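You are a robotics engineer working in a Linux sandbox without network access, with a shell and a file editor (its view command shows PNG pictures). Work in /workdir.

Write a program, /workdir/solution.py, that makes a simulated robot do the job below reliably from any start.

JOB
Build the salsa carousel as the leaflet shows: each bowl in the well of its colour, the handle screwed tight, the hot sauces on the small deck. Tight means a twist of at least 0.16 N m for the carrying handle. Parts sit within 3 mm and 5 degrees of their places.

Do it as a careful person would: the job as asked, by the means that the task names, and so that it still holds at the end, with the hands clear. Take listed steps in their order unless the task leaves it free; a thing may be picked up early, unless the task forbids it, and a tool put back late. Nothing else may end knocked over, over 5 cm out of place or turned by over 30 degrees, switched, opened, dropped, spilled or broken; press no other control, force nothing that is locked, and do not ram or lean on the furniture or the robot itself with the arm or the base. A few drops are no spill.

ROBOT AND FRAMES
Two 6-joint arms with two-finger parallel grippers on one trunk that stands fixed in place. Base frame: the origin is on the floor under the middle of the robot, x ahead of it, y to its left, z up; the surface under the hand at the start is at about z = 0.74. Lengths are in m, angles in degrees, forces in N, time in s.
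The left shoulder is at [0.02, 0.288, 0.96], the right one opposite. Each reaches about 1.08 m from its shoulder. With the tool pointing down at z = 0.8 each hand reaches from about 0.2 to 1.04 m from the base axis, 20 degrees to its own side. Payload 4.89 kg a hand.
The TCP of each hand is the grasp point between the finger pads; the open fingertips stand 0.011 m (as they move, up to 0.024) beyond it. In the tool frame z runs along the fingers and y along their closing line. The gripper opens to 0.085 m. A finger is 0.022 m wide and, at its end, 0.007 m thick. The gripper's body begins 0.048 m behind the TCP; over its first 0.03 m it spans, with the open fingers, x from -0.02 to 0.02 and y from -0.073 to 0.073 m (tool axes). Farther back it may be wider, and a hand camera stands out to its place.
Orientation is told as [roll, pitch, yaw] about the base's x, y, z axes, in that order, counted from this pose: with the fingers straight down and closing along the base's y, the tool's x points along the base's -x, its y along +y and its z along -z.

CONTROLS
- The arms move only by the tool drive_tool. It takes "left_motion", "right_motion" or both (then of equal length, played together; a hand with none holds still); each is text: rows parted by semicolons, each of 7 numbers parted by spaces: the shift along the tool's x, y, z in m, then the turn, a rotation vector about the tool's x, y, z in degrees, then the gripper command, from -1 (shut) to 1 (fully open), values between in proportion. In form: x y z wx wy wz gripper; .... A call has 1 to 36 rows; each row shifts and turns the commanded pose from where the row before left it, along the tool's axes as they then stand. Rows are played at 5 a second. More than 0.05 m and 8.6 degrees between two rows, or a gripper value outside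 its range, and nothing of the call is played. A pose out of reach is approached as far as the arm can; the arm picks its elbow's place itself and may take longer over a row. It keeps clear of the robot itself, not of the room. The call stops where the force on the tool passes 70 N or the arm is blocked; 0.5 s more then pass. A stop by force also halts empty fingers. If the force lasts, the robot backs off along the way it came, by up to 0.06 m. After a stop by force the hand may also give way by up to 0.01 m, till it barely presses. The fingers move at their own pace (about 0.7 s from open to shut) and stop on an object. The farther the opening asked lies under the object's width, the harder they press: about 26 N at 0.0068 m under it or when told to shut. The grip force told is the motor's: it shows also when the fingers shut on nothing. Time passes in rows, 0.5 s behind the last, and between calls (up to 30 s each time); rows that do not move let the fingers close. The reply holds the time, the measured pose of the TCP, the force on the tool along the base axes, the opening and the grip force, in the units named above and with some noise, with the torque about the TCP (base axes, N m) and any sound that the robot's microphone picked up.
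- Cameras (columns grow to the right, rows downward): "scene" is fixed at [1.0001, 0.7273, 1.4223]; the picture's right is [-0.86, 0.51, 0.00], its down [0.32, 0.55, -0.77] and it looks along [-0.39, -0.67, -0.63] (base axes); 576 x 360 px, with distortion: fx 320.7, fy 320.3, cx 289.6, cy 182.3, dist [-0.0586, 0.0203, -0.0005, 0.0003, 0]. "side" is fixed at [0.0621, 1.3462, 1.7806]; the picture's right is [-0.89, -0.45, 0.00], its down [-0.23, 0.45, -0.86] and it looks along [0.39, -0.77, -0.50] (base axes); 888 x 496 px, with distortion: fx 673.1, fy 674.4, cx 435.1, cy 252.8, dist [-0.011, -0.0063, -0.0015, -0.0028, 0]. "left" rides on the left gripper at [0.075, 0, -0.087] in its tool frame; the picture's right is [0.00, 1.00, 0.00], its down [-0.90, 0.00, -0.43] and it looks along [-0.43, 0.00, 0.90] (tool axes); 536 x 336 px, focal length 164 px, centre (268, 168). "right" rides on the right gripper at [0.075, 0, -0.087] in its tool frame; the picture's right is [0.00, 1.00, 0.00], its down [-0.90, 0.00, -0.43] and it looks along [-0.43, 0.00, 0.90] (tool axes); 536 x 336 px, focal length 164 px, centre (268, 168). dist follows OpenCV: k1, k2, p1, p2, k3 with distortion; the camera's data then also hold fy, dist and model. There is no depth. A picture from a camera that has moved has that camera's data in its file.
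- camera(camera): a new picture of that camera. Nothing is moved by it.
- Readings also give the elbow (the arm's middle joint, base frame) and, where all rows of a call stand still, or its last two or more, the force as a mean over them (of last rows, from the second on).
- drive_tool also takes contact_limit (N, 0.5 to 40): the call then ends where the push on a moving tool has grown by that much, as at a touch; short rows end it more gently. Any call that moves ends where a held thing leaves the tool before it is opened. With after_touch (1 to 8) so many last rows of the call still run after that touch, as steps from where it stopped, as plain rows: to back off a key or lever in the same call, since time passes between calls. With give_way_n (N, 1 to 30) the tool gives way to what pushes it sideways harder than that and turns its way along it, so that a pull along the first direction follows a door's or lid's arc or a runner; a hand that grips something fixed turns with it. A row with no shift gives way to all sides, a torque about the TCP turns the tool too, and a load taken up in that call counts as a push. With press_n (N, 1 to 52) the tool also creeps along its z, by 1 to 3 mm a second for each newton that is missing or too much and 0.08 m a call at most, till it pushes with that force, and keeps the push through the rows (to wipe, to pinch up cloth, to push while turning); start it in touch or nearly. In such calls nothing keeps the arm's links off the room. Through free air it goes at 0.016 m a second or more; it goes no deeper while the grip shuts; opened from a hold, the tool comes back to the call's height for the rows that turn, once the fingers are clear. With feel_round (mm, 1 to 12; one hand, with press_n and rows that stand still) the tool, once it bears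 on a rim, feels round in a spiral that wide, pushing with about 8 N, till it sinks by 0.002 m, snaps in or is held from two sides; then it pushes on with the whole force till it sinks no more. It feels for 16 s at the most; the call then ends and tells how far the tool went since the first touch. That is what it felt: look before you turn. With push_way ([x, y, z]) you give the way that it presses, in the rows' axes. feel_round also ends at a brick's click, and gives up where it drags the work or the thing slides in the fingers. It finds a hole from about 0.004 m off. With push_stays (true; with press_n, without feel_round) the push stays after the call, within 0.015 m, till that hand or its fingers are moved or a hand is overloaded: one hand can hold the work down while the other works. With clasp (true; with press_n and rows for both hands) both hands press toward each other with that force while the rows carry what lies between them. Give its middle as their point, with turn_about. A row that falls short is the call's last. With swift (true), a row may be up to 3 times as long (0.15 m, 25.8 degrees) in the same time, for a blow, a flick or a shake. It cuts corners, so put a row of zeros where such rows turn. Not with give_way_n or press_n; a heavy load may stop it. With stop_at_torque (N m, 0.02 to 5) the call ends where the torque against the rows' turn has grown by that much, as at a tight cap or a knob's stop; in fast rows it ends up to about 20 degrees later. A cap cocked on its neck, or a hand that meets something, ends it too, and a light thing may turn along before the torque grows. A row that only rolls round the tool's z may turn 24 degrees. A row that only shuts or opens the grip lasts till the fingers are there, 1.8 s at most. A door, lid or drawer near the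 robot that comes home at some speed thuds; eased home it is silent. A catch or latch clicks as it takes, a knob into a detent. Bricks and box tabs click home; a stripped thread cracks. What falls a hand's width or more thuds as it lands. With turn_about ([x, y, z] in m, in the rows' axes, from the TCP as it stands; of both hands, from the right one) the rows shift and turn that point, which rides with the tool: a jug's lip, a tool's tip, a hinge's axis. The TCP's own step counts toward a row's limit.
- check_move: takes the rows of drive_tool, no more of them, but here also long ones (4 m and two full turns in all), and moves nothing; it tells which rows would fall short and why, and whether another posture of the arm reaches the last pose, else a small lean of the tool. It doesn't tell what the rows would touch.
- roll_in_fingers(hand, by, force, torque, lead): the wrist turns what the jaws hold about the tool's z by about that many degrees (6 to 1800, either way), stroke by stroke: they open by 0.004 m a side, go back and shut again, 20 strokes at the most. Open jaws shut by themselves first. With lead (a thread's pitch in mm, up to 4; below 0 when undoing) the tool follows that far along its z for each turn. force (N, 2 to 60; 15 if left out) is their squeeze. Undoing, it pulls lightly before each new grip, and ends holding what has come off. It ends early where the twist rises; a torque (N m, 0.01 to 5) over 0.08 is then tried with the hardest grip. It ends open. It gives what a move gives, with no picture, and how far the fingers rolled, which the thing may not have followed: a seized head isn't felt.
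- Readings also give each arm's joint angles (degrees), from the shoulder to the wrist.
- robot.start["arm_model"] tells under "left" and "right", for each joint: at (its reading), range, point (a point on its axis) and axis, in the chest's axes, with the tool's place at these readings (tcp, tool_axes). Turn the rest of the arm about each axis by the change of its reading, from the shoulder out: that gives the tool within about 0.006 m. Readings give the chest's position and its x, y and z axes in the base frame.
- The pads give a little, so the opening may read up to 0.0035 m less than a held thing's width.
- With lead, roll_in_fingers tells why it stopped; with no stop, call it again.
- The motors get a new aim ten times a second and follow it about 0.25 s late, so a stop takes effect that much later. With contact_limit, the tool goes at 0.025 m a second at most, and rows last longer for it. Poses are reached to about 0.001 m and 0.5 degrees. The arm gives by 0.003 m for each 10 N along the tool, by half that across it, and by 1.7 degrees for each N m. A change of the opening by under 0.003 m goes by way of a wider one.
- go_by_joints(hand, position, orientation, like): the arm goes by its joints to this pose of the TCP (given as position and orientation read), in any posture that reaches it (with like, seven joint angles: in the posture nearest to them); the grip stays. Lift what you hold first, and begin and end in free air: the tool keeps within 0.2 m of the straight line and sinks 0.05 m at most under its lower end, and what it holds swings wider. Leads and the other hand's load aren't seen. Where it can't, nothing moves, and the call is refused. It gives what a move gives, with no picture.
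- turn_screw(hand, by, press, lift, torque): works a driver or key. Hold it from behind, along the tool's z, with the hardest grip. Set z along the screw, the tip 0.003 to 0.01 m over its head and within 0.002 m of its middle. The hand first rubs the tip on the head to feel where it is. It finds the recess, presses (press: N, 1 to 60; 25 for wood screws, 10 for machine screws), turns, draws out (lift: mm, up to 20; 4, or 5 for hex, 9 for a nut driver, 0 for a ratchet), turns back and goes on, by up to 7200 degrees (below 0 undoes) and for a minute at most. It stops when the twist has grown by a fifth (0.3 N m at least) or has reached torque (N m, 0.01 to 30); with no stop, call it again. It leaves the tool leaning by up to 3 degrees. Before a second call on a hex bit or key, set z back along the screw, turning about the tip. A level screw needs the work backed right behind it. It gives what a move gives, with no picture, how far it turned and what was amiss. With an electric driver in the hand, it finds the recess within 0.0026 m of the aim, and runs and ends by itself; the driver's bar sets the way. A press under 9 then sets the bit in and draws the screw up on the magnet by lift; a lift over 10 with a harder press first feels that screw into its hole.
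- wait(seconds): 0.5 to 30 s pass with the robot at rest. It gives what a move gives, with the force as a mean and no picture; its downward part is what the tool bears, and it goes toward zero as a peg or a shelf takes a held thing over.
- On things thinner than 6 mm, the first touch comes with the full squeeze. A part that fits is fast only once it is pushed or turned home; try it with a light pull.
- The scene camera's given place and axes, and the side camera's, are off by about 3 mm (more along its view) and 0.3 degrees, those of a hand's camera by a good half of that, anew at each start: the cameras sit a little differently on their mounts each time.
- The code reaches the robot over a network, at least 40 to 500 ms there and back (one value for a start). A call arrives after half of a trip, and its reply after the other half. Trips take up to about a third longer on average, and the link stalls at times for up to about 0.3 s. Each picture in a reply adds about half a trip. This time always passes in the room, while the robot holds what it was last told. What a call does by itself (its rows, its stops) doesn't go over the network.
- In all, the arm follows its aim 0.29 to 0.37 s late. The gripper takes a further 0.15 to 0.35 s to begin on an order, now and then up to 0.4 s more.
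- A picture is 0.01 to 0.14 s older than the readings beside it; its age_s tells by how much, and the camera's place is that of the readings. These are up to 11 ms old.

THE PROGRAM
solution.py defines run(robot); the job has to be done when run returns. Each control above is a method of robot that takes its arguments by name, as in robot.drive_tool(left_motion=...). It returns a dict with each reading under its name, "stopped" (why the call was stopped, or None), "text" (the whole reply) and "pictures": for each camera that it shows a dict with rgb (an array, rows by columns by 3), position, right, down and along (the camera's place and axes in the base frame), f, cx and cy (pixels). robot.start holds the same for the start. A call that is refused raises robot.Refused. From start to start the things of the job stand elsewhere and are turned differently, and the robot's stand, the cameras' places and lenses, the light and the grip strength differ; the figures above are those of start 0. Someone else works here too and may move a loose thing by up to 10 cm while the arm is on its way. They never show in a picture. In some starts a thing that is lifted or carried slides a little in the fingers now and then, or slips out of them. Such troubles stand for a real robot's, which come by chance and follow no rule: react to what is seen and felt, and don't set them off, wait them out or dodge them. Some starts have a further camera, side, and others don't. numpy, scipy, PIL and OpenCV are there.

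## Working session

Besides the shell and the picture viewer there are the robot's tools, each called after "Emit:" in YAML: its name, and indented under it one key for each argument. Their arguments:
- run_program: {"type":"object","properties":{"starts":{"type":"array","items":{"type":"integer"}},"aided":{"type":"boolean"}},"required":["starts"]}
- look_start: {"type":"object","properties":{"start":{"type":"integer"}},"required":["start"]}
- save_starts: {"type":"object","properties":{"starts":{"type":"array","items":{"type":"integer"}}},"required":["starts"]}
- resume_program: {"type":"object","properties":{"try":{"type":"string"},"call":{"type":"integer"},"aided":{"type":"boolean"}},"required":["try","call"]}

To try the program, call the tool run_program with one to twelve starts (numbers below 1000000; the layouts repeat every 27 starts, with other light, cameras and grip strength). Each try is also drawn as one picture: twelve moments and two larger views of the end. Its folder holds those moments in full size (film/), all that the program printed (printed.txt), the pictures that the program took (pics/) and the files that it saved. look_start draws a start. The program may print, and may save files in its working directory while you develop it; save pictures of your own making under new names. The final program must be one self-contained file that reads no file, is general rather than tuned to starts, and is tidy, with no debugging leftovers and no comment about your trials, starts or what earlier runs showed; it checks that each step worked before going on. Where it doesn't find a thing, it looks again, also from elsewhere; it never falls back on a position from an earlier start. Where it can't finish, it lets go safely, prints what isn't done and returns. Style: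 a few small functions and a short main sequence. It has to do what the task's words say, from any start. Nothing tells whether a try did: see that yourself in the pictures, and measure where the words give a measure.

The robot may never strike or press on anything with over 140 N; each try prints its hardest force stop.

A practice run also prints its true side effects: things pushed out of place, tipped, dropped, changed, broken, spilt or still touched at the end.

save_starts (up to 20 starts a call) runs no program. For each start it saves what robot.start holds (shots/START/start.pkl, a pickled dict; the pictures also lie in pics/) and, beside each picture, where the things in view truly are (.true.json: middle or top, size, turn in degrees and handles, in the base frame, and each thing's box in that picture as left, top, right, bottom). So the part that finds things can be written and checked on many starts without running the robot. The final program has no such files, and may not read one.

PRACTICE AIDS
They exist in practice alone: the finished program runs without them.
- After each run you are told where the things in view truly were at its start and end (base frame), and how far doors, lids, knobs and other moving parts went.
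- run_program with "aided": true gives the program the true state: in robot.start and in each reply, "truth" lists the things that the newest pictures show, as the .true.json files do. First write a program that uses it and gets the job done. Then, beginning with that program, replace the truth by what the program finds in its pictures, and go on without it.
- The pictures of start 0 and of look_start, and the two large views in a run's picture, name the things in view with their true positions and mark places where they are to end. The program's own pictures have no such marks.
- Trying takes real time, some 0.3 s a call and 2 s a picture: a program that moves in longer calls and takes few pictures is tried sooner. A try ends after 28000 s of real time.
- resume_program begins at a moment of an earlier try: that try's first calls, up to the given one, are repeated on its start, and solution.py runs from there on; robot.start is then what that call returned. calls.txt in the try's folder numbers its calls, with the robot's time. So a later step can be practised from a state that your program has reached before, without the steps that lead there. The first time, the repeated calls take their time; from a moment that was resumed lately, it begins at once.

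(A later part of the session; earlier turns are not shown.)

```bash
cd /workdir && wc -l src/*.py solution.py && cat src/10_shapes.py src/20_body.py src/30_views.py
```

```text
   278 src/10_shapes.py
    56 src/20_body.py
   209 src/30_views.py
   251 src/40_search.py
   110 src/50_hands.py
   191 src/60_plans.py
    79 src/70_looks.py
   173 src/80_handling.py
   123 src/90_job.py
  1540 solution.py
  3010 total
"""Builds the salsa carousel in the leaflet's order.

Every part is a solid of revolution. Its outline serves to find it in the hand cameras' pictures,
to measure how it lies in the fingers, and to keep the arms clear of it.
"""
import contextlib
import itertools
from dataclasses import dataclass, field, replace
from functools import cached_property, lru_cache, partial

import cv2
import numpy as np
from scipy.optimize import least_squares
from scipy.spatial.distance import cdist
from scipy.spatial.transform import Rotation

MM = 0.001
TABLE = 0.74
BOARD = 0.01
HOVER = TABLE + 0.185  # above all that stands on the table
OPEN = 0.085
UP = np.array([0.0, 0.0, 1.0])
FINGERS_DOWN = np.diag([-1.0, 1.0, -1.0])
RAY_STEPS = np.cumsum(np.linspace(1.2, 8, 50)) * MM


class Trouble(Exception):
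    """A step did not work, but may when tried again."""


class NoWay(Trouble):
    """No grip or route serves both where the part lies and where it is to go."""


class Impossible(Exception):
    """The job can't be finished."""


# ---------------------------------------------------------------- poses

def frame(position=(0, 0, 0), axes=np.eye(3)):
    pose = np.eye(4)
    pose[:3, :3], pose[:3, 3] = axes, position
    return pose


def turn(order, degrees):
    return Rotation.from_euler(order, degrees, degrees=True).as_matrix()


def outward(pose, points):
    """Points of a frame, or of each of many frames, in the outer frame."""
    origin = pose[:3, 3] if pose.ndim == 2 else pose[..., None, :3, 3]
    return np.asarray(points) @ pose[..., :3, :3].swapaxes(-1, -2) + origin


def inward(pose, points):
    return (np.asarray(points) - pose[:3, 3]) @ pose[:3, :3]


def shifted(pose, step):
    return frame(step) @ pose


def length(vectors):
    return np.sqrt(np.einsum("...i,...i", vectors, vectors))


def unit(vectors):
    return vectors / np.maximum(length(vectors), 1e-9)[..., None]


def compass(degrees):
    angle = np.radians(degrees)
    return np.stack([np.cos(angle), np.sin(angle), 0 * angle], -1)


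def bearing(vector):
    return np.degrees(np.arctan2(vector[1], vector[0]))


def lean(pose, away_from=UP):
    return np.degrees(np.arccos(np.clip(pose[..., :3, 2] @ away_from, -1, 1)))


def angle_between(pose, other):
    return np.degrees(np.arccos(np.clip((pose[..., :3, :3] * other[..., :3, :3]).sum((-1, -2)) / 2 - 0.5, -1, 1)))


def swing(start, end):
    """The shortest turn from one direction to another."""
    return Rotation.from_rotvec(unit(np.cross(start, end)) * np.arccos(np.clip(start @ end, -1, 1)))


@lru_cache(None)
def spins(step):
    return np.array([frame(axes=turn("z", angle)) for angle in range(0, 360, step)])


# ---------------------------------------------------------------- the parts

@dataclass(eq=False)
class Kind:
    """A kind of part; all its measures are in mm."""
    name: str
    outline: list       # (radius, height), from the underside out, up and in again
    colours: list       # (colour, radius, height) of circles that show that colour from most sides
    grip: tuple         # width, and height of the fingers' lowest corner
    leans: tuple        # the angles from upright at which it may rest
    stripes: tuple = ()  # (radius, height) of printed borders
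    wells: dict = field(default_factory=dict)  # name: bearing
    well_circle: float = 0
    well_outline: tuple = ()

    @cached_property
    def radius(self):
        return max(r for r, _ in self.outline) * MM

    @cached_property
    def height(self):
        return max(z for _, z in self.outline) * MM

    @cached_property
    def bound(self):
        return np.hypot(self.radius, self.height / 2)

    @cached_property
    def distances(self):
        """Signed distance from the outline, on a half-millimetre grid with a border of 20 mm."""
        solid = np.zeros((int(self.height * 2000) + 81, int(self.radius * 2000) + 41), np.uint8)
        cv2.fillPoly(solid, [np.int32(np.array(self.outline) * 2 + (0, 40))], 1)
        outside, inside = (cv2.distanceTransform(s, cv2.DIST_L2, 5) for s in (1 - solid, solid))
        return (outside - np.maximum(inside - 1, 0)) / 2000

    def seat(self, well):
        return (compass(self.wells[well]) * self.well_circle + UP * self.well_outline[-1][1]) * MM


def bowl(colour):
    outline = [(0, 0), (19, 0), (21, 5), (27, 19), (28.6, 36.3), (26.2, 36.3), (24.2, 20), (17.5, 5.5), (0, 5.5)]
    return Kind(f"{colour} bowl", outline, [(colour, 21, 27)], (57, 16), (0, 22, 75, 180))


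FOOT = Kind("foot", [(0, 0), (80, 0), (80, 19.5), (76, 24), (4.7, 24), (4.7, 152), (3.8, 153), (3.8, 167), (0, 167)],
            [("slate", 65, 20), ("slate", 30, 20)], (9.4, 35), (0,))
RING = Kind("bearing ring", [(5.5, 0), (25, 0), (25, 10), (5.5, 10), (5.5, 0)],
            [("white", 16, 10)], (50, 2), (0, 16))
LARGE_DECK = Kind("large deck", [(5.5, 0), (110, 0), (109.5, 14), (20, 14), (20, 36), (5.5, 36), (5.5, 0)],
                  [("wood", 36, 14)], (40, 16.5), (0,), (), {"yellow": 45, "blue": 135, "red": 225, "green": 315},
                  78, ((30.3, 14.3), (23, 14), (0, 8)))
BOWLS = {colour: bowl(colour) for colour in ("blue", "yellow", "green", "red")}
SPACER = Kind("spacer tube", [(5.5, 0), (11.8, 0), (11.8, 49.7), (5.5, 49.7), (5.5, 0)],
              [("black", 6, 12), ("black", 6, 40)], (24, 22), (0, 90))
SMALL_DECK = Kind("small deck", [(5.5, 0), (65, 0), (65, 14), (12.5, 14), (12.5, 34), (5.5, 34), (5.5, 0)],
                  [("wood", 24, 14), ("wood", 56, 14)], (25, 16.5), (0,), (),
                  {"first": 30, "second": 150, "third": 270}, 43, ((16.5, 14), (0, 4)))
HANDLE = Kind("carrying handle", [(0, 0), (11.5, 0), (11.5, 16), (8.6, 25), (8.6, 66), (15.7, 74), (15.7, 91.5),
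                                  (12, 96.3), (0, 96.3)], [("brown", 3, 35), ("brown", 8, 82)], (31.5, 68), (0, 87))
BOTTLE = Kind("hot sauce", [(0, 0), (14.5, 0), (15, 14), (14.7, 54), (12.5, 63), (6.5, 73), (6.2, 84), (8, 84),
                            (8, 96), (0, 96)], [("red", 9, 60), ("green", 3, 91)], (30, 30), (0, 90),
              ((15, 16), (15, 21), (15, 47), (15, 52)))


@dataclass(eq=False)
class Part:
    """A part and its pose: the origin lies in the middle of its underside, z runs along its axis."""
    kind: Kind
    pose: np.ndarray = None
    found: bool = False
    built_in: bool = False
    failed_grasps: tuple = ()

    @property
    def base(self):
        return self.pose[:3, 3]

    @property
    def middle(self):
        return outward(self.pose, UP * self.kind.height / 2)

    def give_up(self, grasp):
        """Notes that a grasp failed; the part has to be looked for anew."""
        self.found, self.failed_grasps = False, (*self.failed_grasps, grasp)

    def distance(self, points):
        local, grid = inward(self.pose, points), self.kind.distances
        row, column = local[..., 2] * 2000 + 40.5, np.hypot(local[..., 0], local[..., 1]) * 2000 + 0.5
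        near_row, near_column = np.clip(row, 0, grid.shape[0] - 1), np.minimum(column, grid.shape[1] - 1)
        beyond = np.hypot(row - near_row, column - near_column) / 2000
        return grid[near_row.astype(int), near_column.astype(int)] + beyond


@dataclass
class Box:
    """A block that spans its size from the pose's origin."""
    pose: np.ndarray
    size: tuple

    def distance(self, points):
        half = np.array(self.size) / 2
        beyond = abs(inward(self.pose, points) - half) - abs(half)
        return length(np.maximum(beyond, 0)) + np.minimum(beyond.max(-1), 0)


def circle(radius, height):
    """Points on a circle round z, with their radial directions and their tangents."""
    radial = compass(np.linspace(0, 360, int(np.clip(radius / MM * 1.3, 12, 48)), endpoint=False))
    return radial * radius + UP * height, radial, np.cross(UP, radial)


def revolved_edges(outline, eye, stripes=()):
    """Yields (points, tangents) of the creases, stripes and silhouette that face the eye."""
    corners = np.array(outline) * MM
    ways = unit(np.diff(corners, axis=0))
    for (radius, height), before, after in zip(corners[1:], ways, ways[1:]):
        points, radial, tangents = circle(radius, height)
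        one, other = (((radial * way[1] - UP * way[0]) * (eye - points)).sum(1) > 0 for way in (before, after))
        shown = one | other if before @ after < 0.65 else one ^ other
        yield points[shown], tangents[shown]
    for radius, height in np.reshape(stripes, (-1, 2)) * MM:
        points, radial, tangents = circle(radius, height)
        shown = (radial * unit(eye - points)).sum(1) > 0.3
        yield points[shown], tangents[shown]
    for start, end, way in zip(corners, corners[1:], ways):
        count = int(length(end - start) / 0.005 + 0.5)
        if way[1] < 0.2 or not count:
            continue
        cosine = (start[0] + way[0] / way[1] * (eye[2] - start[1])) / max(length(eye[:2]), 1e-6)
        along = start + np.outer((np.arange(count) + 0.5) / count, end - start)
        for side in (-1, 1) if abs(cosine) < 0.95 else ():
            radial = compass(bearing(eye) + side * np.degrees(np.arccos(cosine)))
            yield along @ np.array([radial, UP]), np.tile(radial * way[0] + UP * way[1], (count, 1))


def edges(part, eye):
    """Points and tangents, in the part's frame, of the edges that it shows to an eye."""
    kind, eye = part.kind, inward(part.pose, eye)
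    found = list(revolved_edges(kind.outline, eye, kind.stripes))
    for well in kind.wells:
        middle = kind.seat(well) * (1, 1, 0)
        for radius, height in kind.well_outline[:-1]:
            points, _, tangents = circle(radius * MM, height * MM)
            found.append((points + middle, tangents))
    return tuple(np.concatenate(column) for column in zip(*found))


def patches(part):
    """Yields (colour, points) for the part's coloured areas."""
    for colour, radius, height in part.kind.colours:
        yield colour, outward(part.pose, circle(radius * MM, height * MM)[0][::2])
    for colour in part.kind.wells.keys() & BOWLS.keys():
        yield colour, outward(part.pose, part.kind.seat(colour) + circle(0.012, 0.003)[0][::3])


def shell(part):
    """Points all over the part's surface."""
    corners = np.array(part.kind.outline) * MM
    rings = [np.linspace(a, b, int(length(b - a) / 0.015) + 1, endpoint=False) for a, b in zip(corners, corners[1:])]
    return outward(part.pose, np.concatenate([circle(*ring)[0] for ring in np.concatenate(rings)]))


def sketch(*parts):
    """Forty points of each part's surface."""
    return np.concatenate([points[np.linspace(0, len(points) - 1, 40, dtype=int)] for points in map(shell, parts)])


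def hidden(points, eye, parts):
    """Which of the points lie behind one of the parts, seen from the eye."""
    rays, blocked = unit(eye - points), np.zeros(len(points), bool)
    for part in parts:
        nearest = np.clip(((part.middle - points) * rays).sum(1), 0, length(eye - points))[:, None]
        near = length(points + nearest * rays - part.middle) < part.kind.bound
        if near.any():
            steps = RAY_STEPS[RAY_STEPS < 2 * part.kind.bound, None, None] + np.maximum(nearest[near] - part.kind.bound, 0)
            blocked[near] |= (part.distance(points[near] + steps * rays[near]) < -0.7 * MM).any(0)
    return blocked


# ---------------------------------------------------------------- the robot's body

SHOULDERS = {"left": np.array([0.06, 0.42, 0.96]), "right": np.array([0.06, -0.42, 0.96])}
LINK_RADIUS = 0.045
CAMERA_PLACE = np.array([0.075, 0, -0.087])


def fingertip(width):
    """How far the fingertips stand beyond the TCP at this opening."""
    return np.sqrt(0.05715 ** 2 - (width / 2 - 0.005) ** 2) - 0.0321


def beads(start, end, radius):
    """Balls (x, y, z, radius) that fill a rounded bar."""
    count = int(length(np.subtract(end, start)) / radius) + 2
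    return np.c_[np.linspace(start, end, count), np.full(count, radius)]


@lru_cache(None)
def hand_balls(opening):
    """The gripper with its camera as balls in the tool frame."""
    half, tip = opening / 2 / MM, fingertip(opening) / MM
    knuckle = (55 + half / 5, -64 - half / 1.8)
    links = [((half + 3.7, tip - 3.5), (half + 3.7, tip - 35), 3.9, (-7.5, 0, 7.5)),
             ((half + 7, tip - 22), (half + 8, tip - 45), 6.5, (-5, 5)),
             ((half + 8, tip - 43), (half + 25, tip - 51), 7, (-6, 6)),
             ((half + 8, tip - 45), (13, -77), 6.5, (-13, 0, 13)),
             ((half + 25, tip - 51), knuckle, 7, (-7, 7))]
    bars = [((x, side * a[0], a[1]), (x, side * b[0], b[1]), radius)
            for a, b, radius, across in links for x in across for side in (-1, 1)]
    bars += [((x, -14, -55), (x, 14, -55), 7) for x in (-12, 0, 12)]
    bars += [((0, -25, -78), (0, 25, -78), 22), ((0, 0, -103), (0, 0, -150), 38), ((-44, 0, -100), (-44, 0, -115), 16),
             ((40, 0, -125), (75, 0, -110), 14), ((82, -8, -101), (82, 8, -101), 19)]
    return np.concatenate([beads(*bar) for bar in bars]) * MM


def posture(side, poses):
    """For tool poses: the middles of the balls that fill the arm, and the strain, infinite where out of reach."""
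    inner, along = 1 if side == "right" else -1, poses[..., :3, 2]
    shoulder, wrist = SHOULDERS[side], poses[..., :3, 3] - 0.242 * along
    out = wrist - shoulder
    slew = np.arctan2(out[..., 1], out[..., 0]) - inner * np.arcsin(np.minimum(0.127 / length(out[..., :2]), 1))
    across = compass(np.degrees(slew) + 90)
    ahead, sideways = unit(np.cross(along, across)), abs((across * along).sum(-1))
    forearm_end = wrist - 0.1 * ahead - 0.127 * inner * across
    stretch, chord = length(forearm_end - shoulder), unit(forearm_end - shoulder)
    halfway = (stretch / 2 + 0.0135 / stretch)[..., None]
    elbow = shoulder + chord * halfway + np.cross(chord, across) * np.sqrt(np.maximum(0.425 ** 2 - halfway ** 2, 0))
    bars = [(wrist + 0.07 * along, wrist - 0.02 * along, 4), (wrist, wrist - 0.12 * ahead, 4),
            (wrist - 0.1 * ahead, forearm_end - 0.025 * inner * across, 5), (forearm_end, elbow, 9)]
    roll = np.degrees(np.arctan2((ahead * poses[..., :3, 1]).sum(-1), -(ahead * poses[..., :3, 0]).sum(-1)))
    loads = np.array([0.27 / stretch, (stretch / 0.805) ** 3, abs(roll) / 165, sideways / 0.9])
    strain = np.where(loads.max(0) < 1, 3 * (loads ** 6).sum(0), np.inf)
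    return np.concatenate([np.linspace(a, b, count, axis=-2) for a, b, count in bars], -2), strain


# ---------------------------------------------------------------- pictures

# Brightness, red over green and blue over green, as logarithms counted from the table's wood; then the spread.
TONES = {"wood": (-0.08, 0.1, -0.05, 0.2), "brown": (-0.16, 0.1, -0.15, 0.27), "white": (0.14, -0.23, 0.35, 0.25),
         "slate": (-0.13, -0.21, 0.35, 0.35), "black": (-0.5, -0.13, 0.2, 0.5), "board": (0.04, -0.47, 0.33, 0.25),
         "red": (-0.3, 0.9, 0.12, 0.8), "green": (-0.2, -0.8, -0.55, 0.85), "yellow": (-0.15, -0.04, -1.35, 1.1),
         "blue": (-0.25, -0.6, 0.97, 0.65)}


class View:
    """A hand camera's picture, with the robot's balls as they stood when it was taken."""

    def __init__(self, picture, camera, balls):
        axes = Rotation.from_matrix(np.array([picture[way] for way in ("right", "down", "along")]).T)
        self.given_pose = frame(picture["position"], axes.as_matrix())
        self.rgb, self.camera, self.balls = np.asarray(picture["rgb"], np.uint8), camera, balls
        self.focal, self.centre = picture["f"], np.array([picture["cx"], picture["cy"]]) - 0.5

    @property
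    def pose(self):
        return self.given_pose @ self.camera.mount

    @property
    def eye(self):
        return self.pose[:3, 3]

    @lru_cache(10)
    def slopes(self):
        smooth = cv2.GaussianBlur(np.float32(self.rgb), (0, 0), 0.6)
        return [cv2.Scharr(smooth, -1, *order, scale=1 / 32) for order in ((1, 0), (0, 1))]

    def project(self, points):
        local = inward(self.pose, points)
        return local[..., :2] / np.maximum(local[..., 2:], 0.005) * self.focal + self.centre

    def rays(self, pixels):
        return unit(np.insert((pixels - self.centre) / self.focal, 2, 1, axis=-1))

    def shows(self, points):
        inside = (abs(self.project(points) - self.centre) < self.centre - 3).all(-1)
        inside[inside] = ~behind_balls(points[inside], self.eye, self.balls)
        return inside

    @cached_property
    def worth(self):
        """For each pixel: 0 where it shows the robot, else the more the steeper it looks down."""
        rows, columns = self.rgb.shape[:2]
        pixels = np.stack(np.meshgrid(np.arange(1.5, columns, 4), np.arange(1.5, rows, 4)), -1)
        rays = self.rays(pixels) @ self.pose[:3, :3].T
        worth = np.clip(-rays[..., 2], 0, 1) ** 6 * ~behind_balls(self.eye + rays, self.eye, self.balls)
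        return cv2.resize(cv2.erode(np.float32(worth), None, borderValue=0), (columns, rows))

    def tones(self, rgb):
        mix = np.float32([[0.11, 0.11, 0.11], [1, -1, 0], [0, -1, 1]])
        return np.log(rgb / np.float32(self.camera.table_colour) / np.float32(1.1) + np.float32(0.09)) @ mix.T


@dataclass(eq=False)
class Camera:
    """How a hand camera sits off its given place, and the colour in which it shows the table."""
    mount: np.ndarray = field(default_factory=frame)
    table_colour: tuple = (150, 120, 80)


def behind_balls(points, eye, balls):
    rays, centres = np.float32(unit(points - eye)), np.float32(balls[:, :3] - eye)
    along = rays @ centres.T
    grazing = np.sqrt(np.maximum(length(centres) ** 2 - (balls[:, 3] + MM) ** 2, 1e-6))
    return ((along > np.float32(grazing)) & (along < length(points - eye)[..., None])).any(-1)


def sample(image, pixels):
    return cv2.remap(image, np.float32(pixels), None, cv2.INTER_CUBIC, borderMode=cv2.BORDER_REPLICATE)


def likeness(tones, colour):
    typical = np.float32(TONES[colour])
    return np.maximum(1 - (length(tones - typical[:3]) / typical[3]) ** 2, 0)


def nudge(step):
    return frame(step[:3], Rotation.from_rotvec(step[3:]).as_matrix())


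def matched_rays(views):
    """Rows of (view number, ray, other view's number, its ray) for features that two views share."""
    sift, found, rows = cv2.SIFT_create(contrastThreshold=0.015, enable_precise_upscale=True), [], []
    for number, view in enumerate(views):
        spots, looks = sift.detectAndCompute(cv2.cvtColor(view.rgb, cv2.COLOR_RGB2GRAY), np.uint8(view.worth > 0))
        if len(spots) > 1:
            found.append((np.insert(view.rays(cv2.KeyPoint_convert(spots)), 0, number, axis=1), looks))
    for (rays, looks), (other_rays, other_looks) in itertools.combinations(found, 2):
        rows += [np.r_[rays[best.queryIdx], other_rays[best.trainIdx]]
                 for best, second in cv2.BFMatcher().knnMatch(looks, other_looks, k=2)
                 if best.distance < 0.75 * second.distance]
    return np.reshape(rows, (-1, 2, 4))


def table_colour(views, table):
    spots = outward(table.pose, np.mgrid[0.02:0.5:0.02, 0.1:1.2:0.02, :1].reshape(3, -1).T)
    seen = [(view, spots[view.shows(spots) & (length(spots - view.eye) < 0.45)]) for view in views]
    rgb = np.concatenate([sample(view.rgb, view.project(near)[None])[0] for view, near in seen if len(near)])
    return np.median(rgb[(rgb[:, 0] > 1.12 * rgb[:, 1]) & (rgb[:, 1] > 1.12 * rgb[:, 2])], 0)


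def calibrate(cameras, views, table):
    """Takes the table's colour in each camera, and sets the mounts so that the rays to one feature meet."""
    def misses(steps, pairs):
        for camera, step in zip(cameras, steps.reshape(-1, 6) * 0.003):
            camera.mount = nudge(step)
        poses = np.array([view.pose for view in views])[pairs[..., 0].astype(int)]
        one, other = np.einsum("nkij,nkj->kni", poses[..., :3, :3], pairs[..., 1:])
        baseline = poses[:, 1, :3, 3] - poses[:, 0, :3, 3]
        spread = np.hypot(length(np.cross(baseline, one)), length(np.cross(baseline, other)))
        return (np.cross(one, other) * baseline).sum(1) / (spread + 1e-4) / 0.002

    for camera in cameras:
        camera.table_colour = table_colour([view for view in views if view.camera is camera], table)
    start, pairs = np.zeros(6 * len(cameras)), matched_rays(views)
    pairs = pairs[abs(misses(start, pairs)) < 10]
    best = least_squares(lambda steps: np.r_[misses(steps, pairs), steps / 2], start, loss="cauchy")
    misses(best.x, pairs)


# ---------------------------------------------------------------- fitting a part to pictures

FREE, RESTING = (10, 10, 10, 20, 20, 20), (10, 10, 0.05, 0.05, 0.05, 20)


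def edge_search(part, view, others, blur):
    """Looks across each of the part's visible edges for edges in the picture, within a few blurs (mm).

    Gives their offsets in blurs, their strengths (0 to 1) and how each offset changes with the part's pose.
    """
    points, tangents = edges(part, view.eye)
    points, tangents = outward(part.pose, points), tangents @ part.pose[:3, :3].T
    seen = view.shows(points)
    seen[seen] = ~hidden(points[seen], view.eye, [part, *others])
    points, tangents, steps = points[seen], tangents[seen], np.linspace(-4, 4, 21 + int(8 * blur))
    if not seen.any():
        return np.zeros((0, len(steps) - 2)), np.zeros((0, len(steps) - 2)), np.zeros((0, 6))
    pixels, scale = view.project(points), max(0.7, blur * MM * view.focal / length(view.eye - part.middle))
    normals = unit(view.project(points + tangents * 1e-4) - pixels) @ [[0, 1], [-1, 0]]
    by_x, by_y = (sample(slope, pixels[:, None] + scale * steps[:, None] * normals[:, None]) for slope in view.slopes())
    cosine, sine = normals.T[..., None, None]
    across, along = length(by_x * cosine + by_y * sine), length(by_y * cosine - by_x * sine)
    before, here, after = across[:, :-2], across[:, 1:-1], across[:, 2:]
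    contrast = np.maximum(here - 1.5 * along[:, 1:-1], 0) * ((here > before) & (here >= after))
    strengths = contrast ** 2 / (contrast ** 2 + (0.02 * length(view.camera.table_colour)) ** 2)
    between = np.clip((after - before) / np.maximum(2 * here - before - after, 1e-6), -1, 1) / 2
    by_shift = np.stack([((view.project(points + way) - pixels) * normals).sum(1) for way in np.eye(3) * 1e-5], 1) / 1e-5
    motion = np.c_[by_shift, np.cross(points - part.middle, by_shift)] / scale
    return steps[1:-1] + between * (steps[1] - steps[0]), strengths, motion


def fit(part, views, others, blurs, play):
    """The part, moved until its edges lie on those in the pictures, within a play of so many mm and degrees."""
    stiffness, moved = np.diag(1 / np.r_[np.multiply(play[:3], MM), np.radians(play[3:])] ** 2), np.zeros(6)
    for blur in blurs:
        found = [edge_search(part, view, others, blur) for view in views]
        offsets, strengths, motion = (np.concatenate(column) for column in zip(*found))
        step = np.zeros(6)
        for _ in range(10):
            pulls = strengths * np.exp(-(offsets - (motion @ step)[:, None]) ** 2 / 2)
            pulls /= 4 * (pulls.sum(1, keepdims=True) + 0.3)
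            step = np.linalg.solve(motion.T * pulls.sum(1) @ motion + stiffness,
                                   motion.T @ (pulls * offsets).sum(1) - stiffness @ moved)
        moved += step
        part = replace(part, pose=frame(part.middle) @ nudge(step) @ frame(-part.middle) @ part.pose)
    return part


def support(part, views, others):
    """The share of the part's visible edges that the pictures confirm."""
    found = [edge_search(part, view, others, 1.2) for view in views]
    offsets, strengths, _ = (np.concatenate(column) for column in zip(*found))
    return (strengths * np.exp(-offsets ** 2 / 3)).max(1).sum() / (len(offsets) + 3)


def best_fit(guesses, views, others, play=FREE):
    """The best confirmed fit from these guesses, and its support; a coarse fit has to beat the fine ones."""
    def best(blurs):
        fits = [fit(guess, views, others, blurs, play) for guess in guesses]
        return max(((part, support(part, views, others)) for part in fits), key=lambda scored: scored[1])

    return plainer(best((2, 1, 0.5)), best((7, 4, 2, 1, 0.5)), 0.02)


def plainer(plain, other, handicap=0.06):
    return plain if plain[1] + handicap > other[1] else other


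def colour_support(part, views, others):
    scores = []
    for colour, points in patches(part):
        seen = [(view, points[view.shows(points) & ~hidden(points, view.eye, others)]) for view in views]
        tones = [view.tones(sample(view.rgb, view.project(spots)[None])[0]) for view, spots in seen if len(spots)]
        scores += [likeness(np.concatenate(tones), colour).mean()] if tones else []
    return np.mean(scores) if scores else 0.0


def good_views(part, views, others):
    """The views, eight at most, that show much of the part from close by."""
    points = shell(part)[::7]
    shares = [(view.shows(points) & ~hidden(points, view.eye, others)).mean() for view in views]
    worth = [(share > 0.35) * share / length(view.eye - part.middle) ** 2 for view, share in zip(views, shares)]
    return [views[number] for number in np.argsort(worth)[::-1][:8] if worth[number] > 2.5]
```

```bash
cd /workdir && cat src/40_search.py src/50_hands.py
```

```text
# ---------------------------------------------------------------- finding things

TABLE_SIZE, LEAFLET_SIZE = (0.8, 1.2), (0.297, 0.42)


class Mosaic:
    """Pictures laid over one another on level planes; they agree on what lies in that plane."""
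    CORNER, CELL, SHAPE, LAYER = np.array([0.25, -0.85]), 0.003, (400, 540), 0.005

    def __init__(self, views):
        self.views, self.layers = views, {}
        self.tones = [np.int16(1000 * view.tones(cv2.GaussianBlur(np.float32(view.rgb), (0, 0), 0.7))) for view in views]

    def place(self, cell):
        return np.insert(self.CORNER + np.asarray(cell) * self.CELL, 2, 0, axis=-1)

    def layer(self, look, level):
        """In per cent: the mean likeness to a colour, or for "edges" cosine and sine of the doubled direction."""
        if (look, level) not in self.layers:
            total = np.zeros((1 + (look == "edges"), *self.SHAPE), np.float32)
            weight = np.full(self.SHAPE, 0.01, np.float32)
            for view, tones in zip(self.views, self.tones):
                (rows, columns), (tones, worth) = self.flatten(view, TABLE + level * self.LAYER, tones, view.worth)
                tones = tones / np.float32(1000)
                total[:, rows, columns] += worth * (edge_directions(tones) if look == "edges" else likeness(tones, look))
                weight[rows, columns] += worth
            self.layers[look, level] = np.int8(np.round(100 * total / weight))
        return self.layers[look, level]

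    def flatten(self, view, height, *images, size=300):
        first = np.clip(np.int32((view.eye[:2] - self.CORNER) / self.CELL) - size // 2, 0, np.subtract(self.SHAPE, size))
        lens = np.c_[np.eye(3, 2) * view.focal, np.append(view.centre, 1)]
        plane = np.c_[(0, self.CELL, 0), (self.CELL, 0, 0), self.place(first) + UP * height - view.eye]
        flat = [cv2.warpPerspective(image, lens @ view.pose[:3, :3].T @ plane, (size, size),
                                    flags=cv2.INTER_LINEAR | cv2.WARP_INVERSE_MAP) for image in images]
        return tuple(slice(start, start + size) for start in first), flat

    def mean_at(self, look, points, factors):
        """For each cell: the mean of a look over these points, shifted to that cell."""
        total, every = np.zeros(self.SHAPE, np.float32), len(points) // 70 + 1
        for point, weights in zip(points[::every], np.float32(factors)[::every]):
            offset = np.int32(np.round(point[:2] / self.CELL))
            source, target = (tuple(map(slice, np.maximum(way, 0), self.SHAPE + way)) for way in (offset, -offset))
            for plane, weight in zip(self.layer(look, round((point[2] - TABLE) / self.LAYER)), weights):
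                total[target] += plane[source] * weight
        return total / (100 * len(points[::every]))

    def match(self, points, tangents, areas=()):
        """For each cell: how well these edges and coloured areas fit when shifted there."""
        x, y = tangents.T[:2]
        outline = self.mean_at("edges", points, np.c_[y * y - x * x, -2 * x * y])
        colour = np.mean([self.mean_at(colour, spots, np.ones_like(spots)) for colour, spots in areas] or [1], 0)
        return np.maximum(outline, 0) * np.float32(colour + 0.15)

    def peaks(self, poses, pattern):
        """Yields the poses, shifted to where pattern(pose) fits, the best first."""
        best, which = np.zeros(self.SHAPE, np.float32), np.zeros(self.SHAPE, int)
        for number, pose in enumerate(poses):
            score = self.match(*pattern(pose))
            which[score > best], best = number, np.maximum(best, score)
        cells = np.argwhere((best >= cv2.dilate(best, np.ones((9, 9)))) & (best > 0.1 * best.max()))
        for cell in sorted(map(tuple, cells), key=lambda cell: -best[cell]):
            yield shifted(poses[which[cell]], self.place(cell))

    def boards(self):
        painted = cv2.morphologyEx(np.uint8(self.layer("board", 2)[0] > 40), cv2.MORPH_OPEN, np.ones((3, 3)))
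        for patch in cv2.findContours(painted, cv2.RETR_EXTERNAL, cv2.CHAIN_APPROX_SIMPLE)[0]:
            (column, row), (width, depth), angle = cv2.minAreaRect(patch)
            size = np.array([(depth + 2) * self.CELL, (width + 2) * self.CELL, BOARD])
            if cv2.contourArea(patch) * self.CELL ** 2 > 0.006:
                middle = frame(self.place((row, column)) + UP * (TABLE + BOARD / 2), turn("z", -angle))
                yield Box(middle @ frame(-size / 2), size)


def edge_directions(tones):
    by_x, by_y = (cv2.Sobel(tones, -1, *order, scale=1 / 8) for order in ((0, 1), (1, 0)))
    doubled = [cv2.transform(product, np.array([[9, 1, 0.5]])) for product in (by_x ** 2 - by_y ** 2, 2 * by_x * by_y)]
    return doubled / (cv2.magnitude(*doubled) + np.float32(0.03 ** 2))


def rectangle(size):
    """Points and tangents round a rectangle that spans size from the origin."""
    corners = np.array([(0, 0, 0), (1, 0, 0), (1, 1, 0), (0, 1, 0), (0, 0, 0)]) * (*size, 0)
    points = np.concatenate([np.linspace(a, b, 19)[1:-1] for a, b in zip(corners, corners[1:])])
    return points, np.repeat(unit(np.diff(corners, axis=0)), 17, axis=0)


def table_pattern(pose):
    points, tangents = rectangle(TABLE_SIZE)
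    return outward(pose, points), tangents


def leaflet_pattern(pose):
    points, tangents = rectangle(LEAFLET_SIZE)
    low = points[:, 0] < 0.12
    margin = outward(pose, points + 0.012 * np.cross(UP, tangents))
    return outward(pose, points[low]), tangents[low] @ pose[:3, :3].T, [("white", margin[low])]


def part_pattern(part):
    eye = part.middle + (0.001, 0, 1)
    points, tangents = edges(part, eye)
    seen = ~hidden(outward(part.pose, points), eye, [part])
    return outward(part.pose, points[seen]), tangents[seen] @ part.pose[:3, :3].T, patches(part)


def resting_pose(kind, tip, spin):
    """The pose in which a part, tipped toward a bearing, rests on the ground with its middle over the origin."""
    part = Part(kind, frame(axes=turn("yz", (tip, spin))))
    return shifted(part.pose, -part.middle * (1, 1, 0) - UP * shell(part)[:, 2].min())


def resting_poses(kind, floors):
    for tip in kind.leans:
        for spin in range(0, 360, 360 if tip % 180 == 0 and not kind.wells else 15 if kind.wells or tip > 80 else 45):
            yield from (shifted(resting_pose(kind, tip, spin), UP * floor) for floor in floors)


def turned(part, axes):
    return replace(part, pose=frame(part.middle, axes) @ frame(-part.middle) @ part.pose)


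def settled_fit(seed, views, others, floors):
    """Fits a part from a rough pose; it is taken to stand upright on a floor unless the pictures deny that."""
    part, score = best_fit([seed, turned(seed, turn("z", 180))] if lean(seed.pose) > 10 else [seed], views, others)
    if part.kind in (RING, SPACER) and part.pose[:3, 2] @ (-1, 0, 2) < 0:
        part.pose = part.pose @ frame(UP * part.kind.height, turn("x", 180))
    if lean(part.pose) > 9:
        return part, score
    upright = turned(part, swing(part.pose[:3, 2], UP).as_matrix())
    upright.pose[2, 3] = min(floors, key=lambda floor: abs(floor - upright.base[2]))
    return plainer(best_fit([upright], views, others, RESTING), (part, score))


class Scene:
    """What is known of the table and the things on it."""

    def __init__(self):
        self.foot, self.large_deck, self.small_deck = Part(FOOT, built_in=True), Part(LARGE_DECK), Part(SMALL_DECK)
        self.ring, self.spacer, self.handle = Part(RING), Part(SPACER), Part(HANDLE)
        self.bowls = {colour: Part(kind) for colour, kind in BOWLS.items()}
        self.bottles = [Part(BOTTLE) for _ in SMALL_DECK.wells]
        self.parts = [self.foot, self.large_deck, self.small_deck, *self.bowls.values(), *self.bottles,
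                      self.handle, self.spacer, self.ring]
        self.table, self.boards, self.walls = None, [], []

    def map_furniture(self, mosaic):
        table = next(mosaic.peaks([frame(UP * TABLE)], table_pattern))
        leaning = [frame(UP * TABLE, turn("yz", (-63, spin))) for spin in range(-12, 13, 2)]
        leaflet = next(mosaic.peaks(leaning, leaflet_pattern))
        self.table, self.boards = Box(table, (*TABLE_SIZE, -TABLE)), list(mosaic.boards())
        self.walls = [Box(shifted(table, (-1, 0, -1)), (3, -1, 3)), Box(leaflet, (*LEAFLET_SIZE, -0.3))]

    def others(self, *left_out):
        return [part for part in self.parts if part.found and part not in left_out]

    @property
    def top_plate(self):
        return next((part for part in (self.small_deck, self.large_deck, self.foot) if part.built_in), None)

    def put(self, part, pose):
        """Notes a part's pose; all that is built in moves with the carousel's top plate."""
        if part is self.top_plate and part.pose is not None:
            step = pose @ np.linalg.inv(part.pose) if part is self.large_deck else frame(pose[:3, 3] - part.base)
            for other in self.parts:
                other.pose = step @ other.pose if other.built_in else other.pose
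        part.pose = pose

    def floor_distance(self, points):
        return np.min([points[..., 2] - TABLE, *(board.distance(points) for board in self.boards)], 0)

    def distance(self, points, *left_out):
        """From the points to the nearest wall or part; exact up to 0.06 m."""
        gaps = np.min([wall.distance(points) - 0.008 for wall in self.walls], 0)
        for part in self.others(*left_out):
            near = length(points - part.middle) < part.kind.bound + 0.1
            gaps[near] = np.minimum(gaps[near], part.distance(points[near]))
        return gaps

    def can_rest(self, part, slack):
        """Whether the part is over the table, touches something and sticks in nothing."""
        points = shell(part)
        gap = min(thing.distance(points).min() for thing in (self.table, *self.boards, *self.walls, *self.others()))
        twin = any(length(other.middle - part.middle) < 0.018 for other in self.others(self.foot))
        over_table = self.table.distance(part.middle * (1, 1, 0) + UP * TABLE) < slack
        return over_table and not twin and -slack < gap < slack + BOARD

    def search(self, mosaic, floors=(TABLE, TABLE + BOARD)):
        """Finds the missing parts that the pictures show."""
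        for part in (part for part in self.parts if not part.found):
            kind, others, best = part.kind, self.others(), 0.45
            peaks = mosaic.peaks(list(resting_poses(kind, floors)), lambda pose: part_pattern(Part(kind, pose)))
            seeds = (Part(kind, pose) for pose in itertools.islice(peaks, 150))
            for seed in itertools.islice((seed for seed in seeds if self.can_rest(seed, 0.012)), 10):
                views = good_views(seed, mosaic.views, others)
                if len(views) < 2 or best > 0.65:
                    continue
                fitted, score = settled_fit(seed, views, others, floors)
                score *= min(colour_support(fitted, views, others) / 0.25, 1)
                if score > best and self.can_rest(fitted, 0.004):
                    part.found, best = True, score
                    self.put(part, fitted.pose)

    def measure(self, part, views, may_tip=True):
        """Fits a resting part to new pictures; it goes missing if they should show it and don't."""
        others = self.others(part)
        views = good_views(part, views, others)
        if views:
            sights = unit(np.array([view.eye for view in views]) - part.middle)
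            fitted, score = best_fit([part], views, others, RESTING)
            if may_tip and (sights @ sights.T).min() < 0.9:
                fitted, score = plainer((fitted, score), best_fit([part], views, others), 0.08)
            part.found = score > min(0.26 + 30 * length(fitted.middle - part.middle), 0.5)
            self.put(part, fitted.pose if part.found else part.pose)
        return bool(views) and part.found

    def confirm(self, views, around, *left_out):
        """Checks that the loose parts near a point are still there."""
        for part in self.others(*left_out):
            if not part.built_in and length((part.middle - around)[:2]) < 0.2 + part.kind.radius:
                seen = good_views(part, views, self.others(part))
                if seen and support(part, seen, self.others(part)) < 0.3:
                    self.measure(part, seen)

    def measure_carousel(self, views):
        if self.top_plate:
            self.measure(self.top_plate, views, may_tip=False)

    def on_rod(self, height):
        spin = bearing(self.large_deck.pose[:3, 0]) if self.large_deck.built_in else 0
        return frame(self.foot.base + UP * height, turn("z", spin))

    def ground(self, radius):
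        """Spots on the table's near half that have level ground all round."""
        spots = outward(self.table.pose, np.mgrid[radius:0.4:0.01, 0.2:1.1:0.01, :1].reshape(3, -1).T)
        on_board = (self.floor_distance(spots[:, None] + circle(radius, BOARD / 2)[0]) < 0).mean(1)
        return (spots + np.outer(on_board, UP * BOARD))[on_board % 1 == 0]

    def free_spots(self, part, radius):
        """Yields a few empty spots away from the carousel, the handiest first."""
        spots = self.ground(radius + 0.012)
        room = np.min([self.distance(spots + UP * height, part) for height in (0.005, 0.03)], 0) - radius
        costs = length(spots - part.base) / 2 - 6 * np.minimum(room, 0.06) + abs(spots[:, 0] - 0.62)
        costs[(room < 0.015) | (length(spots - self.foot.base) < LARGE_DECK.radius + radius + 0.04)] = np.inf
        for _ in range(4):
            if np.isfinite(costs.min()):
                spot = spots[costs.argmin()]
                costs[length(spots - spot) < 0.1] = np.inf
                yield spot


# ---------------------------------------------------------------- moving a hand

class Hand:
    def __init__(self, robot, side, readings):
        self.robot, self.side, self.readings = robot, side, readings
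        self.camera, self.other, self.opening = Camera(), None, OPEN
        self.held, self.hold = None, None

    def read(self, name):
        return np.array(self.readings[f"{self.side}_{name}"])

    @property
    def pose(self):
        return frame(self.read("position"), turn("xyz", self.read("orientation")) @ FINGERS_DOWN)

    @property
    def balls(self):
        own, arm = hand_balls(float(self.read("width"))), posture(self.side, self.pose)[0]
        return np.r_[np.c_[outward(self.pose, own[:, :3]), own[:, 3]], np.insert(arm, 3, LINK_RADIUS, axis=1)]

    @property
    def load(self):
        """The held part, posed in the tool frame."""
        return self.held and Part(self.held.kind, self.hold)

    def picture(self):
        picture = self.robot.camera(camera=self.side)["pictures"][self.side]
        return View(picture, self.camera, np.r_[self.balls, self.other.balls])

    def rows(self, poses):
        steps = np.linalg.inv([self.pose, *poses[:-1]]) @ poses
        rows = np.c_[steps[:, :3, 3], Rotation.from_matrix(steps[:, :3, :3]).as_rotvec(degrees=True)]
        text = "; ".join(" ".join(f"{value:.5f}" for value in (*row, 2 * self.opening / OPEN - 1)) for row in rows)
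        return {f"{self.side}_motion": text}

    def command(self, control, **arguments):
        """Calls one of the robot's controls; tells why it stopped early, if it did."""
        try:
            self.readings.update(getattr(self.robot, control)(**arguments))
        except self.robot.Refused as refusal:
            raise Trouble(f"the robot refused a move: {refusal}") from refusal
        for hand in (self, self.other):
            hand.follow_load()
        return self.readings["stopped"]

    def follow_load(self):
        part = self.held
        if part:
            part.pose = self.pose @ self.hold
            if self.read("width") < 0.4 * part.kind.grip[0] * MM or self.read("grip_force") < 5:
                self.held, part.found = None, False
                raise Trouble(f"the {part.kind.name} slipped out of the fingers")

    def drive(self, poses, **options):
        for first in range(0, len(poses), 36):
            chunk = np.array(poses[first:first + 36])
            stopped = self.command("drive_tool", **self.rows(chunk), **options)
            if stopped or "press_n" not in options and length((self.pose - chunk[-1])[:3, 3]) > 0.02:
                return stopped or "the arm fell short"
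        return None

    def can_follow(self, poses):
        every = len(poses) // 36 + 1
        try:
            reply = self.robot.check_move(**self.rows(poses[::-every][::-1]))
        except self.robot.Refused:
            return False
        return "fall short" not in reply["text"]

    def go_straight(self, goal, step=0.01, **options):
        return self.drive(path(coordinates(self.pose), coordinates(goal, near=self.pose), step=step), **options)

    def feel_to(self, goal, limit=4):
        """Moves slowly; tells whether a touch ended the move."""
        return bool(self.go_straight(goal, 0.005, contact_limit=limit))

    def settle(self, goal, within=0.5 * MM):
        for _ in range(6):
            miss = (goal - self.pose)[:3, 3]
            if length(miss * (1, 1, 0.3)) < within and angle_between(goal, self.pose) < 0.8:
                return
            self.go_straight(shifted(goal, -0.2 * miss), 0.005)

    def set_opening(self, opening):
        self.opening = min(opening, OPEN)
        self.drive([self.pose])


def coordinates(pose, near=None):
    """A tool pose as position, swing from the vertical and yaw; the yaw lies within half a turn of near's."""
    tip = swing(-UP, pose[:3, 2])
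    yaw, about = bearing(tip.inv().apply(-pose[:3, 0])), 0 if near is None else coordinates(near)[5]
    return np.r_[pose[:3, 3], tip.as_rotvec(degrees=True)[:2], about + (yaw - about + 180) % 360 - 180]


def tool_pose(x, y, z, about_x=0, about_y=0, yaw=0):
    tip = Rotation.from_rotvec((about_x, about_y, 0), degrees=True).as_matrix()
    return frame((x, y, z), tip @ turn("z", yaw) @ FINGERS_DOWN)


def path(*stations, step):
    """Tool poses, a row apart, through stations given as coordinates."""
    poses = []
    for start, end in zip(stations, stations[1:]):
        way = end - start
        count = int(max(length(way[:3]) / step, (length(way[3:5]) + abs(way[5])) / min(400 * step, 8))) + 1
        poses += [tool_pose(*station) for station in np.linspace(start, end, count + 1)[1:]]
    return np.array(poses)
```

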